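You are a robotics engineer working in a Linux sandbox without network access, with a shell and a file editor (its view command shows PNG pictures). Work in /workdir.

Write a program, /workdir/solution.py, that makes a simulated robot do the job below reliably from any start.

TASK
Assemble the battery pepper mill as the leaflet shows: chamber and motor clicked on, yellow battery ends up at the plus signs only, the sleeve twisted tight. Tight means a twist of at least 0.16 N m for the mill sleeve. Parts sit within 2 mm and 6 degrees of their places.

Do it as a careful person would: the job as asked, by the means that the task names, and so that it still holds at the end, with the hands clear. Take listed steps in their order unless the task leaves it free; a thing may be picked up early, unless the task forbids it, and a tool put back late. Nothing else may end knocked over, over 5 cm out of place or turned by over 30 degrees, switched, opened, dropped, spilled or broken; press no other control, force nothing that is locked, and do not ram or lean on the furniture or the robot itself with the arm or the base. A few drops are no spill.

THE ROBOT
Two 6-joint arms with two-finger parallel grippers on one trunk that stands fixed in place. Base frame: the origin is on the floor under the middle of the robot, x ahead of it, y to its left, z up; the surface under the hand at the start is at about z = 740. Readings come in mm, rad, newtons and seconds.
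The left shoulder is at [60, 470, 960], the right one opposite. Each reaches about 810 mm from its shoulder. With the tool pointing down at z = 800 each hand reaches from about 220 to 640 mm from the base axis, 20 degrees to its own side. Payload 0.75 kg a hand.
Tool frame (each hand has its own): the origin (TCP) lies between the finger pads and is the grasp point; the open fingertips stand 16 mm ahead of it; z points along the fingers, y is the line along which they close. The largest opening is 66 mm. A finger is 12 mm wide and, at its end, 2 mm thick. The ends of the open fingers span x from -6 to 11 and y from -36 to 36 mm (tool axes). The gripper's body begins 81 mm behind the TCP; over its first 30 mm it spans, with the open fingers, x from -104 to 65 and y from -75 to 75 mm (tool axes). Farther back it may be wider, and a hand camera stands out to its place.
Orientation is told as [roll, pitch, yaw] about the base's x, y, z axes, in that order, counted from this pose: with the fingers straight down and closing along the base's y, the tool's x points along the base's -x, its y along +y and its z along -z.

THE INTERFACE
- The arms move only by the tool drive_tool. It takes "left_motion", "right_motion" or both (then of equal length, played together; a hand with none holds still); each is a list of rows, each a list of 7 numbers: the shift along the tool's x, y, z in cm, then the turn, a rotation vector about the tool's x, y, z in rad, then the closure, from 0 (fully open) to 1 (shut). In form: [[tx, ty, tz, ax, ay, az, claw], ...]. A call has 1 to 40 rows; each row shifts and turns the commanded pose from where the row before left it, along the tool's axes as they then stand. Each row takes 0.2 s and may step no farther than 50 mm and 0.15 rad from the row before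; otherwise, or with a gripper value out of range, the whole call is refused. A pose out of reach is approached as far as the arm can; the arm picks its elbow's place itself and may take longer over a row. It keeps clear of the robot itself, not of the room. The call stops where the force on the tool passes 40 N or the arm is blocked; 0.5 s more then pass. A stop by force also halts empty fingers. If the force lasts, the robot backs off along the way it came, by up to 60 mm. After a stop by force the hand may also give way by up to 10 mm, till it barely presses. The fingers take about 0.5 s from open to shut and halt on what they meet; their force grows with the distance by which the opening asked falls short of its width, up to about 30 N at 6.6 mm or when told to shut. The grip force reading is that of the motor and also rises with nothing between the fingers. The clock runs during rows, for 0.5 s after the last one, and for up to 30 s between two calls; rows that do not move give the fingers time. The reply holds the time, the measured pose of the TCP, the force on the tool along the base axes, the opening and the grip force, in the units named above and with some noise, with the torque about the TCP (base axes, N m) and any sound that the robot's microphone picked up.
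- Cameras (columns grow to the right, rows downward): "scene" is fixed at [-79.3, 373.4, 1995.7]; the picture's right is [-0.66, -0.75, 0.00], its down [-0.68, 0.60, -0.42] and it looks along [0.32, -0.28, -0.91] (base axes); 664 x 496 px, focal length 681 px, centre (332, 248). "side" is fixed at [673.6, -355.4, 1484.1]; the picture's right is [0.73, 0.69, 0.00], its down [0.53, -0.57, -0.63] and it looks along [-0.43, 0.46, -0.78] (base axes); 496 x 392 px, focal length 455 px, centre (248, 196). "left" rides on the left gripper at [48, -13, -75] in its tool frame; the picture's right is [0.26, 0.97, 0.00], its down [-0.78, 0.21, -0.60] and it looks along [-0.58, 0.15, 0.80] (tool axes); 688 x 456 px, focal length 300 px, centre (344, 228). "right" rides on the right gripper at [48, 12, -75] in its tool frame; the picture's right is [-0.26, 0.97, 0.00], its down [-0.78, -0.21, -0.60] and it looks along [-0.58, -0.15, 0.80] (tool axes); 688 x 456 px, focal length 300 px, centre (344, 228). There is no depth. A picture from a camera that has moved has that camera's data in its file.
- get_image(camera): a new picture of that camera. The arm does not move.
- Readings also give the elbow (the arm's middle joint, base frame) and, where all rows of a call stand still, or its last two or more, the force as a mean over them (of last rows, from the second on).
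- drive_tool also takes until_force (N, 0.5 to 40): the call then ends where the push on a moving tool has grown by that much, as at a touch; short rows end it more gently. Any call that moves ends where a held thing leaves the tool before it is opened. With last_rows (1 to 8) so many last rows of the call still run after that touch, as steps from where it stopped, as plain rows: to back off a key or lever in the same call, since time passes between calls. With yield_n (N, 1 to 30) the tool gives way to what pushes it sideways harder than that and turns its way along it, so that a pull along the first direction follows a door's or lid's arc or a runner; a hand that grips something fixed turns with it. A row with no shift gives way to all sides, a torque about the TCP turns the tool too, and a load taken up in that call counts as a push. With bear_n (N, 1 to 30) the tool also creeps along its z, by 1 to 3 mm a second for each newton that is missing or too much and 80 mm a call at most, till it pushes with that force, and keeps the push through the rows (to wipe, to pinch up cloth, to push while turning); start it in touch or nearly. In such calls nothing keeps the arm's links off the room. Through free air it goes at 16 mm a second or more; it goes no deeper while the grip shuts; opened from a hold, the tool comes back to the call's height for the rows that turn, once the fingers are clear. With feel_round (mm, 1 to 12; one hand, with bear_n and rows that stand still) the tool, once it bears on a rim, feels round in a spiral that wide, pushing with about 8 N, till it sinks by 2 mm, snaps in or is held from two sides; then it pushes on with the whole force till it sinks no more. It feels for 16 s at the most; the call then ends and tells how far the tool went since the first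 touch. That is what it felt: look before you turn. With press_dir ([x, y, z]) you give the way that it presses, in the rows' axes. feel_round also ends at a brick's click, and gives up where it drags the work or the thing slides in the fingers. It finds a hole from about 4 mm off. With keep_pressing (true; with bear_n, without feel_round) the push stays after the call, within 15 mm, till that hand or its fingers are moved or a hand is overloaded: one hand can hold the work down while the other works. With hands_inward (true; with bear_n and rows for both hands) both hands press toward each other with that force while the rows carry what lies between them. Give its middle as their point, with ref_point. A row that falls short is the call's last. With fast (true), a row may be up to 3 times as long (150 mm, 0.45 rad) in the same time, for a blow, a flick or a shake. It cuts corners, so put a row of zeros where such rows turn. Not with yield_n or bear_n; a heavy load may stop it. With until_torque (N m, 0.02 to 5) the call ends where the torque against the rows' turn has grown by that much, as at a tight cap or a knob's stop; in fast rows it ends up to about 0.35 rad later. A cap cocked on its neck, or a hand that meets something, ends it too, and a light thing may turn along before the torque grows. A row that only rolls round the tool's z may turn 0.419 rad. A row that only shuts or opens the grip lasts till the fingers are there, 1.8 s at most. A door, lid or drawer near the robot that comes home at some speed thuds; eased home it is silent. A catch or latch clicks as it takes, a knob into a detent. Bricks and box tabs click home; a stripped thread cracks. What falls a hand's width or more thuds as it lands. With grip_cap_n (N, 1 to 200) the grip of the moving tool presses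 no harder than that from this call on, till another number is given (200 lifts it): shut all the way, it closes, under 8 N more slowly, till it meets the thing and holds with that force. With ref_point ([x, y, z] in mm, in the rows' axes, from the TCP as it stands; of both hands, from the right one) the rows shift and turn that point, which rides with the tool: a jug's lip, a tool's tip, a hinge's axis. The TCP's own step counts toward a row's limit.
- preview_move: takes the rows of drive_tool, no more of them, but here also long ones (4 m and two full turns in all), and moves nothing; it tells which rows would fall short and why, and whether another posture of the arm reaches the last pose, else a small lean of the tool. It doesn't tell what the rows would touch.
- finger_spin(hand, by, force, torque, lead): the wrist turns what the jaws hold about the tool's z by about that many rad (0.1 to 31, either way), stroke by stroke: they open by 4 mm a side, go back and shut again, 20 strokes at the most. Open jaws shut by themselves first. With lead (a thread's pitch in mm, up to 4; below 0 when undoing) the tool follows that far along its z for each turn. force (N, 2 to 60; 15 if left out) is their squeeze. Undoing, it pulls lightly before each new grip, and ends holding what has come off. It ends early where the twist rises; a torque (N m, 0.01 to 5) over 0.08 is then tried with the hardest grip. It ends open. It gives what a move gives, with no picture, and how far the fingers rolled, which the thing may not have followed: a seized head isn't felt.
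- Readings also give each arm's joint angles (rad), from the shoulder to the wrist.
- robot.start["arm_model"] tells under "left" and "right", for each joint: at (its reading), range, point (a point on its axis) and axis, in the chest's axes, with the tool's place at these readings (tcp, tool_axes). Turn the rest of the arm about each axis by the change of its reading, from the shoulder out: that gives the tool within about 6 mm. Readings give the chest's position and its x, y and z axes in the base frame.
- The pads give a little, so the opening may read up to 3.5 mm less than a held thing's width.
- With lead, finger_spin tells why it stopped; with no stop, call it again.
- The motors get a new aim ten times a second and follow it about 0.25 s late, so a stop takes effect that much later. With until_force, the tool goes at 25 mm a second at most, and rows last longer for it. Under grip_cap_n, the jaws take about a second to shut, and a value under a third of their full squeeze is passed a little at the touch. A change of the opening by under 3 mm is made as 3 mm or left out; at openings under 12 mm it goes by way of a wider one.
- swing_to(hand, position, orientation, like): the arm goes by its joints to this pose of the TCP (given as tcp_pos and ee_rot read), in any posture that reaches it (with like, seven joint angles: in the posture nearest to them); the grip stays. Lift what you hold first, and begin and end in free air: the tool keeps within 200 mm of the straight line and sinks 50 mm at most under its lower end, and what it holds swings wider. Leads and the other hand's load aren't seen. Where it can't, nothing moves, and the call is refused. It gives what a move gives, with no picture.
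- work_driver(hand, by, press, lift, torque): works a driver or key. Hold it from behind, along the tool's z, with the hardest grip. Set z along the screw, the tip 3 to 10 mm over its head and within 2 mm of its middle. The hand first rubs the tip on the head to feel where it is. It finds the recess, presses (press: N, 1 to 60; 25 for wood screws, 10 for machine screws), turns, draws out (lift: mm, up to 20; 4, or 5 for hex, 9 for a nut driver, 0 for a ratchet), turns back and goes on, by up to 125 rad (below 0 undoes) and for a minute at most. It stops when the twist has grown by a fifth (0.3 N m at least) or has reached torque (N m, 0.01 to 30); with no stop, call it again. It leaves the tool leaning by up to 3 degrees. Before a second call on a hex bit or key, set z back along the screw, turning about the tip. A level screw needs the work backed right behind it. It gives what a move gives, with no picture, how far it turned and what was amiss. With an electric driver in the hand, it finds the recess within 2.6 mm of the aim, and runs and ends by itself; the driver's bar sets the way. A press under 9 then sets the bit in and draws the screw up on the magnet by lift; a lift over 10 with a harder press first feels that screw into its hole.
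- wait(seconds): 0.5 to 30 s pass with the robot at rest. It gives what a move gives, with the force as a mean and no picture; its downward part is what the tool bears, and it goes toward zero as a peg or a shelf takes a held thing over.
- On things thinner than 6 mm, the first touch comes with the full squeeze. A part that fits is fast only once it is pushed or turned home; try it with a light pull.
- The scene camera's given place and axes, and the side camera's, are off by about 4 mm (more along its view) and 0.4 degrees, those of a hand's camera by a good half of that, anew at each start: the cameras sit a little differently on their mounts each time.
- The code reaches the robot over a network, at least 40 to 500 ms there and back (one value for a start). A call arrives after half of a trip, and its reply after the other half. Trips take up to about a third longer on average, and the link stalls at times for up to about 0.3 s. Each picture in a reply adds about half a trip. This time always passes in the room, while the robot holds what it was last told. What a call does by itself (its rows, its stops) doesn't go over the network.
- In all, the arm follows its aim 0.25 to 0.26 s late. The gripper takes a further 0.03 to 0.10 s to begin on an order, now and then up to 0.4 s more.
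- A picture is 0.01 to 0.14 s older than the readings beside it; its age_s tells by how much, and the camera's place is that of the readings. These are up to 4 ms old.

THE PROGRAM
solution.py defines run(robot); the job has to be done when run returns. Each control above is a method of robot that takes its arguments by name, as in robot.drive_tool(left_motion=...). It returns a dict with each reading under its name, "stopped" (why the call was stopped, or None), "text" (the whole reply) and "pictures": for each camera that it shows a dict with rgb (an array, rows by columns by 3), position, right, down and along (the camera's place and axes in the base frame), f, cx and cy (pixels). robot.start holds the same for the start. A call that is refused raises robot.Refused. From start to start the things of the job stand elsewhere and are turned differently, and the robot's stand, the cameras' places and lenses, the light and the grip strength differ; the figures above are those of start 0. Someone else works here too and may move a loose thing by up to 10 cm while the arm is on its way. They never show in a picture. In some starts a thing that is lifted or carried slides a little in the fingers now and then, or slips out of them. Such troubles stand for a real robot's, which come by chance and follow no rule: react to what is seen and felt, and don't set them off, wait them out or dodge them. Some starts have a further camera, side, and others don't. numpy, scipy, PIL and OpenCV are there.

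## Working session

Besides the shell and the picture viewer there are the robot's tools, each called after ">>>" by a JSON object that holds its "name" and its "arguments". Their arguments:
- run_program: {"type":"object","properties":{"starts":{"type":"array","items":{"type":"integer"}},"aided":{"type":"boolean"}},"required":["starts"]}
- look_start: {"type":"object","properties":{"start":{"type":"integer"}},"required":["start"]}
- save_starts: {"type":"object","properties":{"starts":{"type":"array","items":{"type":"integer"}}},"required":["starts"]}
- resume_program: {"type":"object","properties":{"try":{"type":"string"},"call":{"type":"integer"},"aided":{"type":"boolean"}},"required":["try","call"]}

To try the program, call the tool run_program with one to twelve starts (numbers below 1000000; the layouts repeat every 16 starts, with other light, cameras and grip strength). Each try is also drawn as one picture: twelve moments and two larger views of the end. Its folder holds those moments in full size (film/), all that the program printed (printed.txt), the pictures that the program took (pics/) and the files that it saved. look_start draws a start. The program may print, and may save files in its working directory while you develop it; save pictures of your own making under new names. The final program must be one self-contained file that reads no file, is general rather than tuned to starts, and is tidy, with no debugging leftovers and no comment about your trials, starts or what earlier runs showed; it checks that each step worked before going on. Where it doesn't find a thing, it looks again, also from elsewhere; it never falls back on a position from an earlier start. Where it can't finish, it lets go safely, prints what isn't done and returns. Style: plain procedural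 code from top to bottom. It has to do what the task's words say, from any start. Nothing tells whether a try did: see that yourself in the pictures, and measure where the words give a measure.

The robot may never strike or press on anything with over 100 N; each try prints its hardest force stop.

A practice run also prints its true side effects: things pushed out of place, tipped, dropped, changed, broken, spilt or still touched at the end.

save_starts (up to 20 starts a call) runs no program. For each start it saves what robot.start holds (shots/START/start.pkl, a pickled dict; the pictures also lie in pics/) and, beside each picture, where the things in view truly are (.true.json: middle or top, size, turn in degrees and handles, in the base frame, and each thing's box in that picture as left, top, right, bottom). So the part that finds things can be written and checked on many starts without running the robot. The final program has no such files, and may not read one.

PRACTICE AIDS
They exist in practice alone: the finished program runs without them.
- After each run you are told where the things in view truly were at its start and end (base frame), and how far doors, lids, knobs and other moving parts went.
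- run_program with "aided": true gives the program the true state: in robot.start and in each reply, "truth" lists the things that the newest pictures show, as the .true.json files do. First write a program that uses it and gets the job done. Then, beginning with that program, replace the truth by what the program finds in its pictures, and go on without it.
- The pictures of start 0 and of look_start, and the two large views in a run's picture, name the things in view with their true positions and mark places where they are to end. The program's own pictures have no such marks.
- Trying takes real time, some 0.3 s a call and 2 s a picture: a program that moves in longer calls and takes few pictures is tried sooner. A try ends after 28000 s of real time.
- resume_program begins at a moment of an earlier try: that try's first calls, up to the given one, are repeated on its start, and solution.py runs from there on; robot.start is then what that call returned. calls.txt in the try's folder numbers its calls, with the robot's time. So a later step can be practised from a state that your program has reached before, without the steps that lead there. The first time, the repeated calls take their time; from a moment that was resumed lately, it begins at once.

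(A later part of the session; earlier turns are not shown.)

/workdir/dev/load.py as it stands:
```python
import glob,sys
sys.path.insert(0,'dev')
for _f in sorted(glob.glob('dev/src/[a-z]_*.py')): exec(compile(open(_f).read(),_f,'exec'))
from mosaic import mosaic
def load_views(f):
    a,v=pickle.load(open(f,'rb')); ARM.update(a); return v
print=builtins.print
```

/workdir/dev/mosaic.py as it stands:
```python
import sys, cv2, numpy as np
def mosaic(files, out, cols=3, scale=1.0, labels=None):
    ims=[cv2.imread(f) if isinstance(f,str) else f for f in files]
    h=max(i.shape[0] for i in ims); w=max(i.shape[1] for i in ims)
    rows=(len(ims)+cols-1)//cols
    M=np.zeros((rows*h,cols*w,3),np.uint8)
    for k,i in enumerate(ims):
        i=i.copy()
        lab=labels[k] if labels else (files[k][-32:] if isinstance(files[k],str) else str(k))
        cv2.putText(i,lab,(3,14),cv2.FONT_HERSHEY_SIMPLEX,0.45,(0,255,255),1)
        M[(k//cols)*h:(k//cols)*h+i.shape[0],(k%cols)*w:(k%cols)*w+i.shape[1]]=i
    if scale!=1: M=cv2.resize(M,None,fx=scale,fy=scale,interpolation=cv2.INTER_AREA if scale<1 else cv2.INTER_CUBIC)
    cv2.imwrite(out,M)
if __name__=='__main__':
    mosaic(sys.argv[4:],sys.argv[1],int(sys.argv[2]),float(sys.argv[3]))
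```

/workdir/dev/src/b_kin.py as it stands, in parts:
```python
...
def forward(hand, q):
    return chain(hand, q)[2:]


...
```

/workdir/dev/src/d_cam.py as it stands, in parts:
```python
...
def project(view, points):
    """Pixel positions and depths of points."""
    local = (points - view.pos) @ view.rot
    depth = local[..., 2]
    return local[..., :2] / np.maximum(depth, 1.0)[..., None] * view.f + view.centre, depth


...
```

```bash
cd /workdir; grep -v '^pic' runs/008_start0/log.txt | cut -c1-110
```

```text
wait       [-0.2  0.3 -1. ] [-0.2  0.3  3.1 -0.  -3.4 -0.2] [ 1.3 -2.   4.6] 102.2
wait       [-0.4  0.5 -1.4] [ 0.1  0.4  4.4 -0.8 -4.2  0.5] [ 1.  -1.5  4. ] 103.3
wait       [-0.5  0.6 -1.8] [-0.4  1.5  4.1  0.6 -3.4 -0.7] [ 1.3 -1.8  4.4] 104.4
zero       [-0.6  0.7 -2.1] [-0.4  1.5  5.2  0.6 -4.5 -0.7] [ 2.  -1.9  4.4] 105.2
zero       [-0.7  0.8 -2.3] [ 0.2  2.1  4.8 -1.1 -3.4  1.7] [ 1.4 -1.9  4. ] 106.0
zero       [-0.8  0.9 -2.5] [ 0.2  2.   5.8 -1.1 -4.3  1.7] [ 0.7 -1.2  4. ] 106.8
zero       [-0.9  1.1 -2.7] [-0.5  2.5  5.6  0.4 -3.1  0.3] [ 0.  -0.6  3.1] 107.6
zero       [-0.9  1.1 -2.9] [-0.5  2.8  5.8  0.4 -3.6  0.3] [ 0.3 -1.1  3.3] 108.4
tiny       [-1.   1.5 -3.1] [-1.   2.   7.9  0.4 -4.9 -0.1] [ 0.  -0.2  2.5] 109.2
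tiny       [-1.   1.6 -3.2] [-1.2  2.   8.4  0.4 -5.3 -0.3] [0.5 0.1 2.6] 110.0
tiny       [-1.1  1.7 -3.4] [-1.2  1.8  9.3  0.4 -6.2 -0.3] [-0.6 -0.6  3.2] 110.8
tiny       [-1.1  1.8 -3.6] [-0.7  2.7  8.6 -1.3 -5.   0.9] [-1.   0.1  3.1] 111.6
tiny       [-1.2  1.5 -3.8] [-0.6  4.3  6.5  0.2 -3.   0.3] [-0.5 -0.9  2.7] 112.4
tiny       [-1.3  1.6 -4. ] [-0.6  4.2  7.5  0.2 -3.9  0.3] [-1.1 -0.1  2.9] 113.2
y+.3       [-1.3  1.6 -4.1] [-0.6  4.3  7.6  0.2 -4.2  0.3] [-2.9  2.9  1.6] 114.0
y+.3       [-0.5  2.4 -4.1] [-2.5  3.5  9.1 -1.2 -6.3 -2.9] [-2.2  1.8  3.2] 114.8
y+.3       [-0.4  2.4 -4.2] [-3.2  4.8  7.3  0.2 -4.2 -4.2] [-2.9  1.4  3.6] 115.6
y+.3       [ 0.2  2.7 -4.6] [-4.7  4.3  9.5  0.4 -8.9 -5.8] [ 2.2 -1.3  4. ] 116.4
y+.3       [ 0.2  2.8 -4.8] [-4.8  4.4 10.1  0.4 -9.5 -5.9] [-1.1  0.6  3.6] 117.2
y+.3       [ 1.   3.4 -4.5] [-6.9  4.5  8.9  0.5 -8.4 -8.1] [ 0.3 -1.1  2.6] 118.1
y+.3       [ 1.1  3.6 -4.7] [-7.4  4.6  9.4  0.5 -9.  -8.5] [-0.2 -0.2  3.6] 118.8
y+.3       [ 1.1  3.7 -4.9] [-7.6  4.6 10.1  0.5 -9.7 -8.7] [-0.3  0.   3.4] 119.8
y-.3       [ 0.6  3.7 -5.5] [ -6.2   5.2  11.3  -1.2 -10.2  -6.6] [-0.7  0.4  3.1] 120.6
y-.3       [ 0.8  3.5 -5.6] [ -6.8   5.4  11.3   0.5 -11.8  -7.9] [ 1.5 -0.9  3.4] 121.4
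y-.3       [ 0.8  3.6 -5.8] [ -7.    5.5  11.9   0.5 -12.4  -8.1] [ 0.5 -0.6  3.6] 122.2
y-.3       [ 0.9  4.  -6.4] [ -7.1   6.5  12.3  -1.2 -12.6  -7.5] [-3.7  3.7  3.6] 123.0
y-.3       [ 0.9  4.  -6.5] [ -7.1   6.7  12.5  -1.2 -12.9  -7.5] [-2.8  3.8  1.6] 123.9
y-.3       [ 0.9  3.9 -6.6] [ -6.9   7.   12.2  -1.2 -13.   -7.3] [-3.3  4.   2.7] 124.7
y-.3       [ 0.9  3.9 -6.6] [ -6.9   7.   12.2  -1.2 -13.   -7.3] [-2.8  3.6  2. ] 125.5
y-.3       [ 0.9  3.8 -6.7] [ -6.8   7.4  12.   -1.2 -13.1  -7.1] [-3.   3.3  2.1] 126.2
down1      [ 0.9  3.7 -7.8] [ -6.5  10.9  10.   -1.5 -11.8  -6.8] [-7.2  7.8  0.7] 127.1
down1      [ 0.9  3.6 -8.3] [ -6.6  12.3   9.4  -0.7 -11.9  -7.2] [-5.4  4.8  1.3] 127.9
down1      [ 1.3  3.1 -8.9] [ -6.3  12.9  10.6  -1.3 -17.2  -6.6] [ 0.2 -0.1  4.3] 128.7
down1      [ 1.3  3.  -9.6] [ -6.7  15.1   9.4   0.2 -16.7  -7.7] [-3.1  3.   2. ] 129.5
down1      [ 1.5  2.8 -9.9] [ -6.1  15.5   9.9  -1.3 -19.1  -6.4] [-1.5  2.2  2.7] 130.3
down1      [  1.6   2.4 -11. ] [ -5.6  18.2   9.3  -1.3 -21.2  -5.9] [-2.   1.1  3.3] 131.1
down1      [  2.1   1.9 -11.3] [ -6.   18.7   9.6  -0.2 -25.5  -6.8] [0.  0.6 4.2] 131.9
down1      [  1.9   2.  -12.1] [ -5.2  20.   10.3  -1.9 -26.2  -5.2] [0.1 1.4 3.3] 132.7
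down1      [  2.    1.9 -12.5] [ -5.2  21.   10.   -1.9 -26.9  -5.2] [-0.4 -0.1  4.5] 133.5
down1      [  2.4   1.7 -13.9] [ -6.1  23.6  10.7  -0.2 -31.5  -6.9] [-0.4 -1.2  4.4] 134.3
updown     [  3.1   0.9 -13. ] [ -6.3  24.2   6.3   0.8 -29.8  -7.5] [ 2.2 -0.7  4.5] 136.7
updown     [  2.8   1.1 -13.8] [ -6.1  24.3   9.1   0.8 -32.7  -7.4] [ 2.4 -1.7  5.9] 138.9
updown     [  3.    0.9 -14.1] [ -5.5  26.4   6.5  -0.9 -30.9  -5.9] [ 3.1 -2.5  4.6] 141.1
updown     [  3.2   0.8 -13.9] [ -6.3  26.    6.6   0.8 -31.8  -7.5] [ 2.6 -2.4  4.9] 143.3
updown     [  3.    1.  -14.5] [ -6.3  26.    8.7   0.8 -34.   -7.5] [ 2.8 -2.3  4.4] 145.5
updown     [  3.    0.9 -14.2] [ -5.5  26.6   6.7  -0.9 -31.2  -5.9] [ 3.  -2.5  3.5] 147.7
updown     [  1.9   1.7 -15.5] [ -5.3  26.6  11.4  -0.4 -32.4  -8. ] [ 3.2 -3.5  3.3] 149.9
updown     [  2.2   1.4 -15. ] [ -5.4  25.4  11.6  -0.2 -34.3  -8.1] [ 4.1 -2.8  3.8] 152.1
updownrest [  2.    1.6 -15.9] [ -4.7  26.7  12.7  -1.9 -35.3  -6.7] [ 3.3 -2.6  4.2] 155.1
updownrest [  2.3   1.1 -14.5] [ -4.4  26.3   8.2  -1.9 -30.4  -6.4] [ 2.5 -2.6  3.6] 158.1
updownrest [  1.7   1.7 -16. ] [ -5.   26.9  12.7  -0.4 -34.   -7.6] [ 2.8 -2.8  3.7] 161.1
updownrest [  2.2   1.3 -15.2] [ -4.6  26.7  10.1  -1.9 -32.7  -6.6] [ 2.6 -2.1  4. ] 164.1
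updownrest [  1.9   1.5 -15.3] [ -5.   26.7  10.5  -0.4 -31.6  -7.6] [ 3.6 -2.2  3.8] 167.1
updownrest [  1.7   1.7 -15.3] [ -4.7  26.3  11.3  -1.3 -31.3  -6.9] [ 2.2 -0.6  3.1] 170.2
updown_uf  [  2.8   0.5 -12.7] [ -5.2  23.9   5.7   0.8 -28.9  -8.5] [ 1.7 -2.4  4.4] 173.5
updown_uf  [  2.3   0.8 -12.4] [ -4.9  21.8   8.3   0.8 -29.4  -8.2] [ 2.4 -1.   4.5] 176.9
updown_uf  [  2.6   0.3 -13. ] [ -4.6  24.4   6.    0.8 -29.7  -7.9] [ 1.9 -2.3  4.9] 180.4
updown_uf  [  2.4   0.8 -13.7] [ -5.1  23.9   9.4   0.8 -32.6  -8.3] [ 2.7 -2.7  4.1] 183.8
grip 66 66.1 0.1 263.1
grip 52 52.1 0.1 264.2
grip 40 40.0 0.1 265.4
grip 26 26.0 0.1 266.6
grip 14 14.0 0.0 267.6
grip 0 0.0 23.0 268.9
```

```bash
cd /workdir
cat > /tmp/carve.py <<'E'
exec(open('dev/load.py').read())
V=load_views('runs/008_start0/views.pkl')
idx=[0,2,3,5,8,11,12,13,15,16,18,20]
idx=[i for i in idx if i<len(V)]
mosaic([V[i].rgb[...,::-1] for i in idx],'dev/m1.png',4,0.62,['%d %s'%(i,V[i].tag) for i in idx])
print([ (i,v.tag) for i,v in enumerate(V)])
E
python3 /tmp/carve.py
```

```text
[(0, 'grip0'), (1, 'grip30'), (2, 'grip60'), (3, 'grip90'), (4, 'grip-30'), (5, 'grip-60'), (6, 'grip-90'), (7, 'grip-120'), (8, 'grip-150'), (9, 'grip180'), (10, 'front'), (11, 'front'), (12, 'front'), (13, 'front'), (14, 'front'), (15, 'near0'), (16, 'near-45'), (17, 'near-90'), (18, 'near90'), (19, 'finger'), (20, 'finger'), (21, 'finger'), (22, 'finger'), (23, 'finger'), (24, 'finger')]
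```

View /workdir/dev/m1.png

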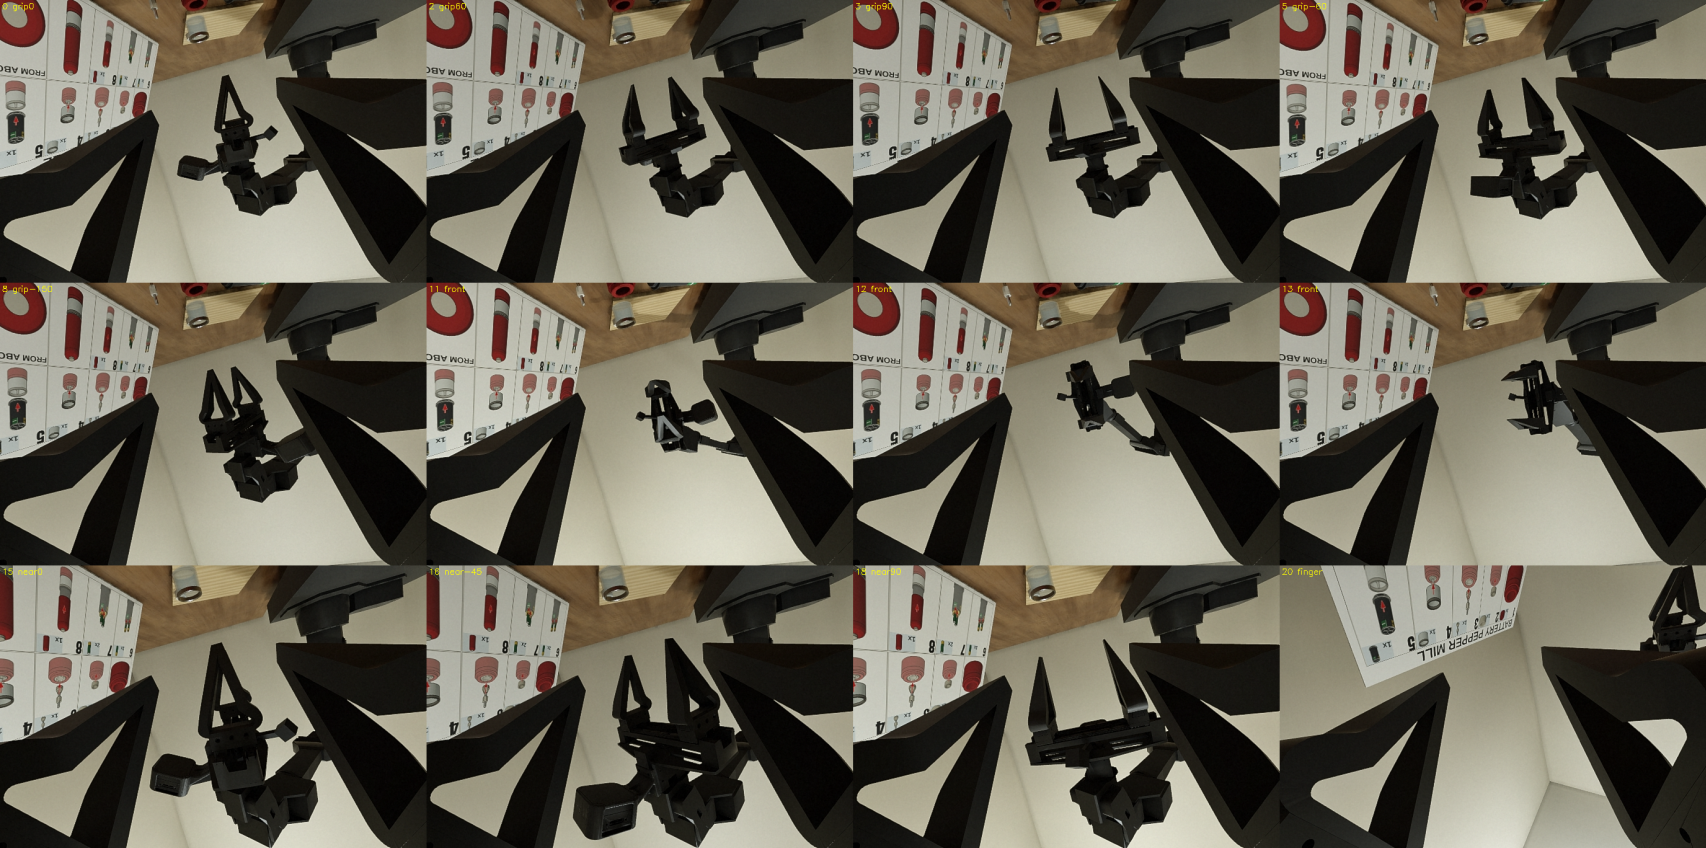

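```bash
cd /workdir; cat > /tmp/carve.py <<'E'
exec(open('dev/load.py').read())
V=load_views('runs/008_start0/views.pkl')
def dark(v): return cv2.GaussianBlur(cv2.cvtColor(v.rgb,cv2.COLOR_RGB2GRAY),(0,0),0.7)<88
def carve(lo,hi,st,own=False):
    ax=[np.arange(a,b,st) for a,b in zip(lo,hi)]
    G=np.stack(np.meshgrid(*ax,indexing='ij'),-1).reshape(-1,3).astype(np.float32); keep=np.ones(len(G),bool)
    for v in V[:19]:
        p,R=forward('left',v.arms['left'][0]); i=np.flatnonzero(keep)
        px,d=project(v,G[i]@R.T+p); px=np.rint(px).astype(int); ok=(px[:,0]>=0)&(px[:,0]<688)&(px[:,1]>=0)&(px[:,1]<456)
        m=dark(v); keep[i[ok]]=m[px[ok,1],px[ok,0]]
    return ax,keep.reshape([len(a) for a in ax])
def panel(ax,K,i,j,k,sc,st,step):
    P=K.sum(axis=k); 
    if i>j: P=P.T
    im=np.where(P>0,np.clip(170-P*st*2,0,170),255).astype(np.uint8).T
    im=cv2.cvtColor(cv2.resize(im,None,fx=sc*st,fy=sc*st,interpolation=cv2.INTER_NEAREST),cv2.COLOR_GRAY2BGR)
    for a in range(-300,300,step):
        x=int((a-ax[i][0])*sc); y=int((a-ax[j][0])*sc)
        if 0<=x<im.shape[1]: im[::2,x]=(0,0,255) if a==0 else (255,150,0); cv2.putText(im,str(a),(x+1,im.shape[0]-4),0,0.35,(0,100,0),1)
        if 0<=y<im.shape[0]: im[y,::2]=(0,0,255) if a==0 else (255,150,0); cv2.putText(im,str(a),(1,y-1),0,0.35,(0,100,0),1)
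    return im
ax,K=carve((-130,-100,-250),(90,100,30),2)
ims=[panel(ax,K,0,2,1,2,2,20),panel(ax,K,1,2,0,2,2,20)]
ax,K=carve((-40,-70,-90),(50,70,25),1)
ims+=[panel(ax,K,0,2,1,4,1,10),panel(ax,K,1,2,0,4,1,10)]
h=max(i.shape[0] for i in ims)
cv2.imwrite('dev/m1.png',np.hstack([np.pad(i,((0,h-i.shape[0]),(0,8),(0,0))) for i in ims]))
for z in range(-75,20,5):
    k=int(z-ax[2][0]); s=''
    for sl in (ax[1]<0,ax[1]>0):
        S=K[:,sl,k]
        if S.any(): s+=' x %4d %4d y %4d %4d |'%(ax[0][S.any(1)].min(),ax[0][S.any(1)].max(),ax[1][sl][S.any(0)].min(),ax[1][sl][S.any(0)].max())
    print(z,s)
E
python3 /tmp/carve.py
```

```text
-75  x  -22   49 y  -70   -1 | x  -22   21 y    1   69 |
-70  x  -19   20 y  -67   -6 | x  -12   22 y   37   68 |
-65  x  -19   18 y  -62  -40 | x   -9   19 y   40   62 |
-60  x  -16   20 y  -62  -40 | x   -6   20 y   40   60 |
-55  x  -22   26 y  -64  -40 | x  -24   25 y   39   62 |
-50  x  -23   26 y  -58  -40 | x   18   26 y   39   55 |
-45  x  -21   25 y  -58  -39 | x   17   25 y   39   55 |
-40  x  -16   24 y  -59  -38 | x  -17   21 y   38   57 |
-35  x  -17   20 y  -57  -38 | x  -14   19 y   37   56 |
-30  x  -17   19 y  -57  -38 | x  -12   17 y   37   54 |
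-25  x  -12   18 y  -53  -37 | x   13   16 y   36   49 |
-20  x  -13   17 y  -51  -37 | x   13   15 y   36   45 |
-15  x  -11   16 y  -50  -37 | x   -6   14 y   36   47 |
-10  x   -7   15 y  -48  -39 | x   -4   13 y   36   46 |
-5  x   -5   13 y  -45  -38 | x   -3   12 y   35   44 |
0  x   -2   12 y  -43  -37 | x   -1   10 y   35   41 |
5  x   -2   11 y  -40  -36 | x    9    9 y   34   35 |
10  x    1    9 y  -38  -35 | x    8    8 y   34   34 |
15  x    1    4 y  -35  -35 |
```

View /workdir/dev/m1.png

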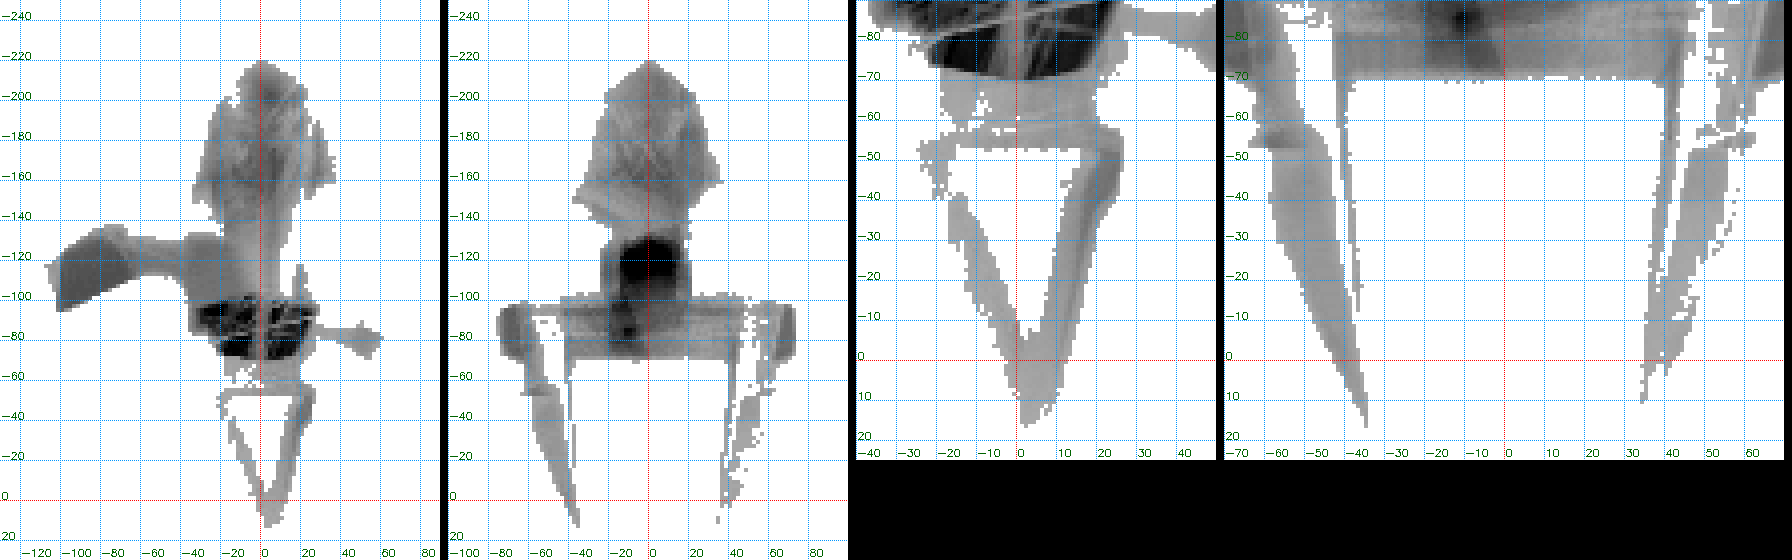

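```bash
cd /workdir; cat > /tmp/fo.py <<'E'
exec(open('dev/load.py').read())
V7=load_views('runs/007_start0/views.pkl'); V8=load_views('runs/008_start0/views.pkl')
# sections: z, xlo, xhi, inner, outer
FINGER=[[(16.5,0,8,0,2),(0,-4,11.5,1.5,9),(-20,-13,16,3,18),(-42,-20,21,5,25)],
        [(-38,-19,22,5,24),(-44,-23,26,5,27),(-52,-24,27,5,30),(-57,-24,24,5,31),(-72,-22,21,5,36)]]
def pts(sec,s,w): return np.array([(x,s*(w/2+d),z) for z,a,b,i,o in sec for x in (a,b) for d in (i,o)])
ims=[]
for v in (V7[0],V7[2],V7[4],V8[19],V8[22],V8[24]):
    im=np.clip((v.rgb[...,::-1]/255.)**0.5*255,0,255).astype(np.uint8).copy()
    for s in (1,-1):
        for sec in FINGER:
            px,d=project(v,pts(sec,s,v.width)@v.tool_rot.T+v.tool_pos)
            cv2.polylines(im,[cv2.convexHull(np.rint(px).astype(np.int32))],True,(0,255,0),1)
    ims.append(im)
mosaic(ims,'dev/m1.png',3,0.85)
E
python3 /tmp/fo.py
```

```text
(no output)
```

View /workdir/dev/m1.png

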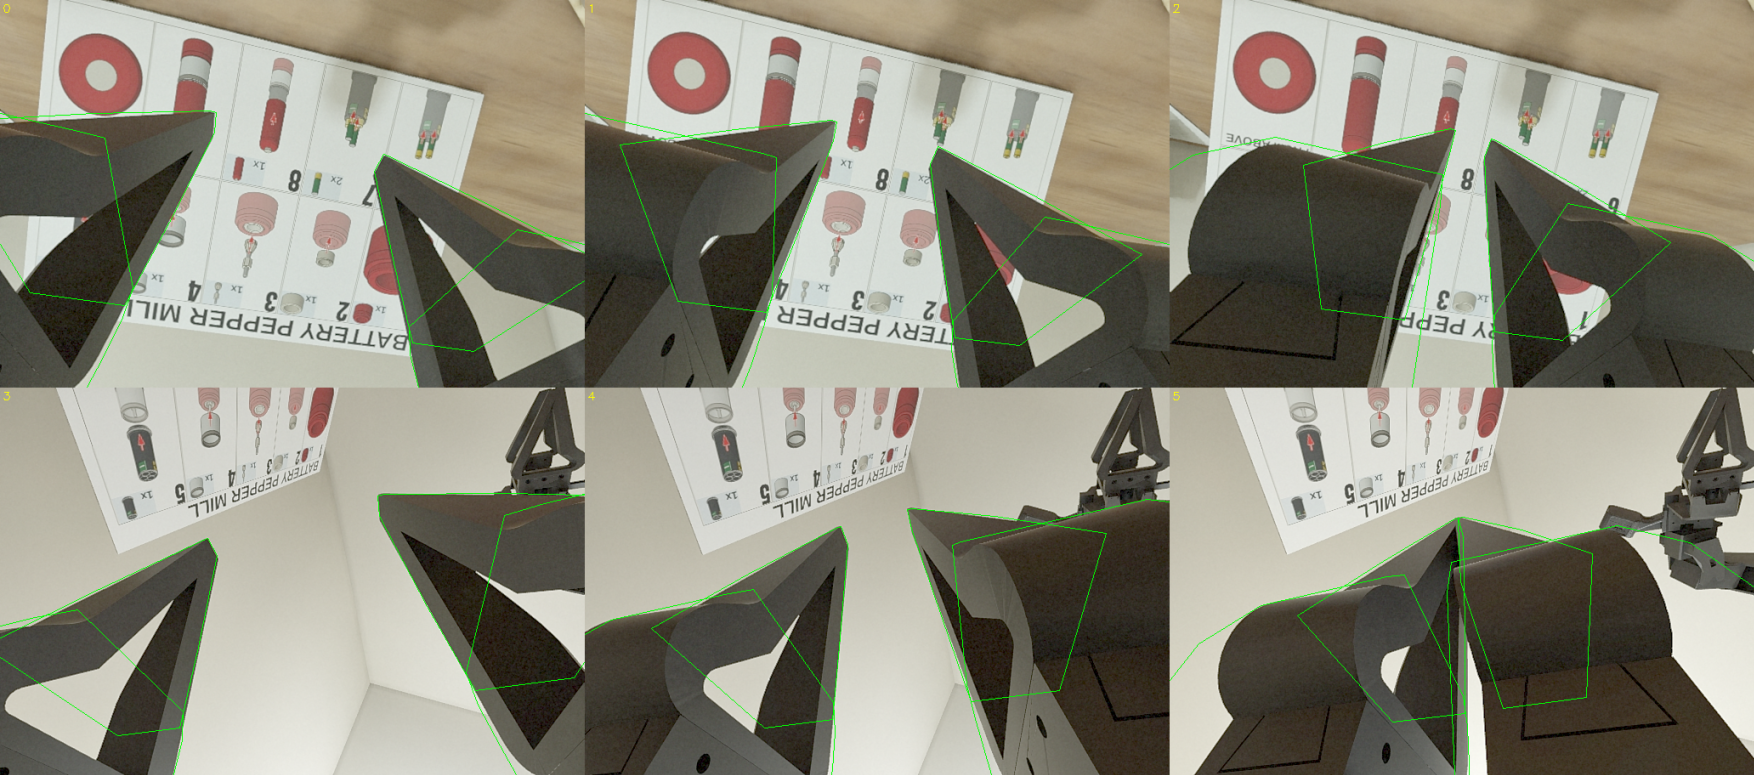

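```bash
cd /workdir; cat > /tmp/cr.py <<'E'
exec(open('dev/load.py').read())
V=load_views('runs/007_start0/views.pkl')
def crop(v,c,r,n=420,g=0.7):
    M=np.array([[2*r/n,0,c[0]-r],[0,2*r/n,c[1]-r]])
    im=cv2.warpAffine(v.rgb[...,::-1],M,(n,n),flags=cv2.INTER_CUBIC|cv2.WARP_INVERSE_MAP)
    return np.clip((im/255.)**g*280,0,255).astype(np.uint8)
def at(i,p,size): 
    px,d=project(V[i],np.array(p,float)); return crop(V[i],px,size/d*300)
ims=[at(6,(371,133,765),40),at(8,(371,133,762),40),crop(V[16],(440,110),85),at(8,(440,98,769),36),
     at(9,(394,264,780),42),at(11,(394,264,775),42),at(10,(425,332,758),22),crop(V[20],(590,222),32)]
mosaic(ims,'dev/m1.png',4,1)
E
python3 /tmp/cr.py
```

```text
(no output)
```

View /workdir/dev/m1.png

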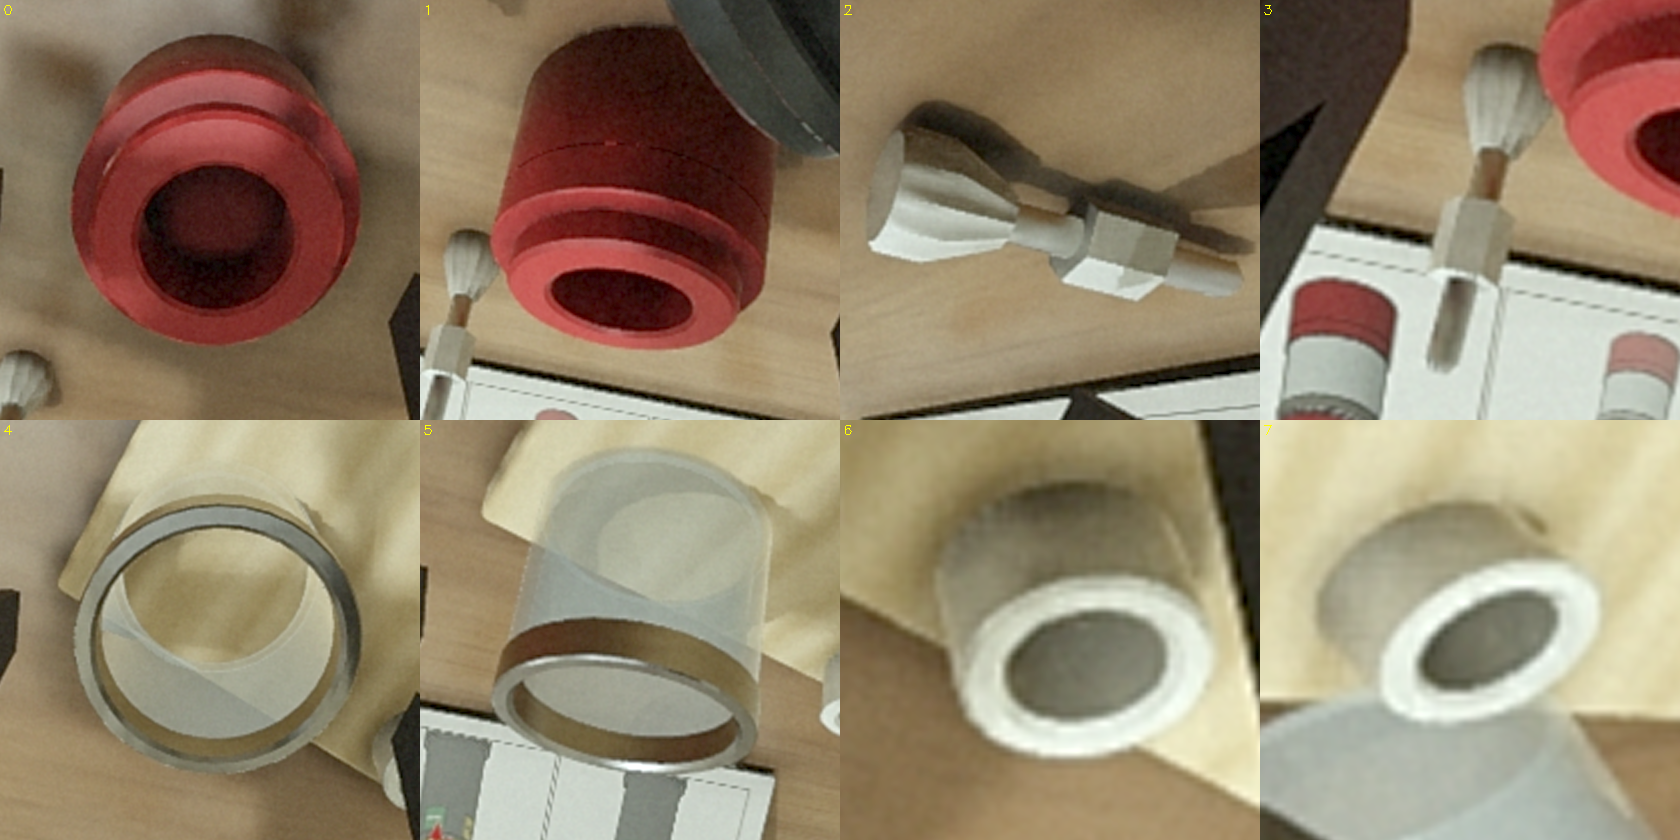

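```bash
cd /workdir; python3 - <<'E'
import sys; sys.path.insert(0,'dev')
from mosaic import mosaic
import glob,cv2
fs=[]
S=[0,1,2,3,4,5,8,10,11,13,14,17,19,22,1000,1001,5002,70003,123460,999999]
for s in S:
    f=sorted(glob.glob('shots/%d/pics/*left.png'%s)); fs.append(f[0])
mosaic(fs,'dev/m1.png',5,0.5,[str(s) for s in S])
E
```

```text
(no output)
```

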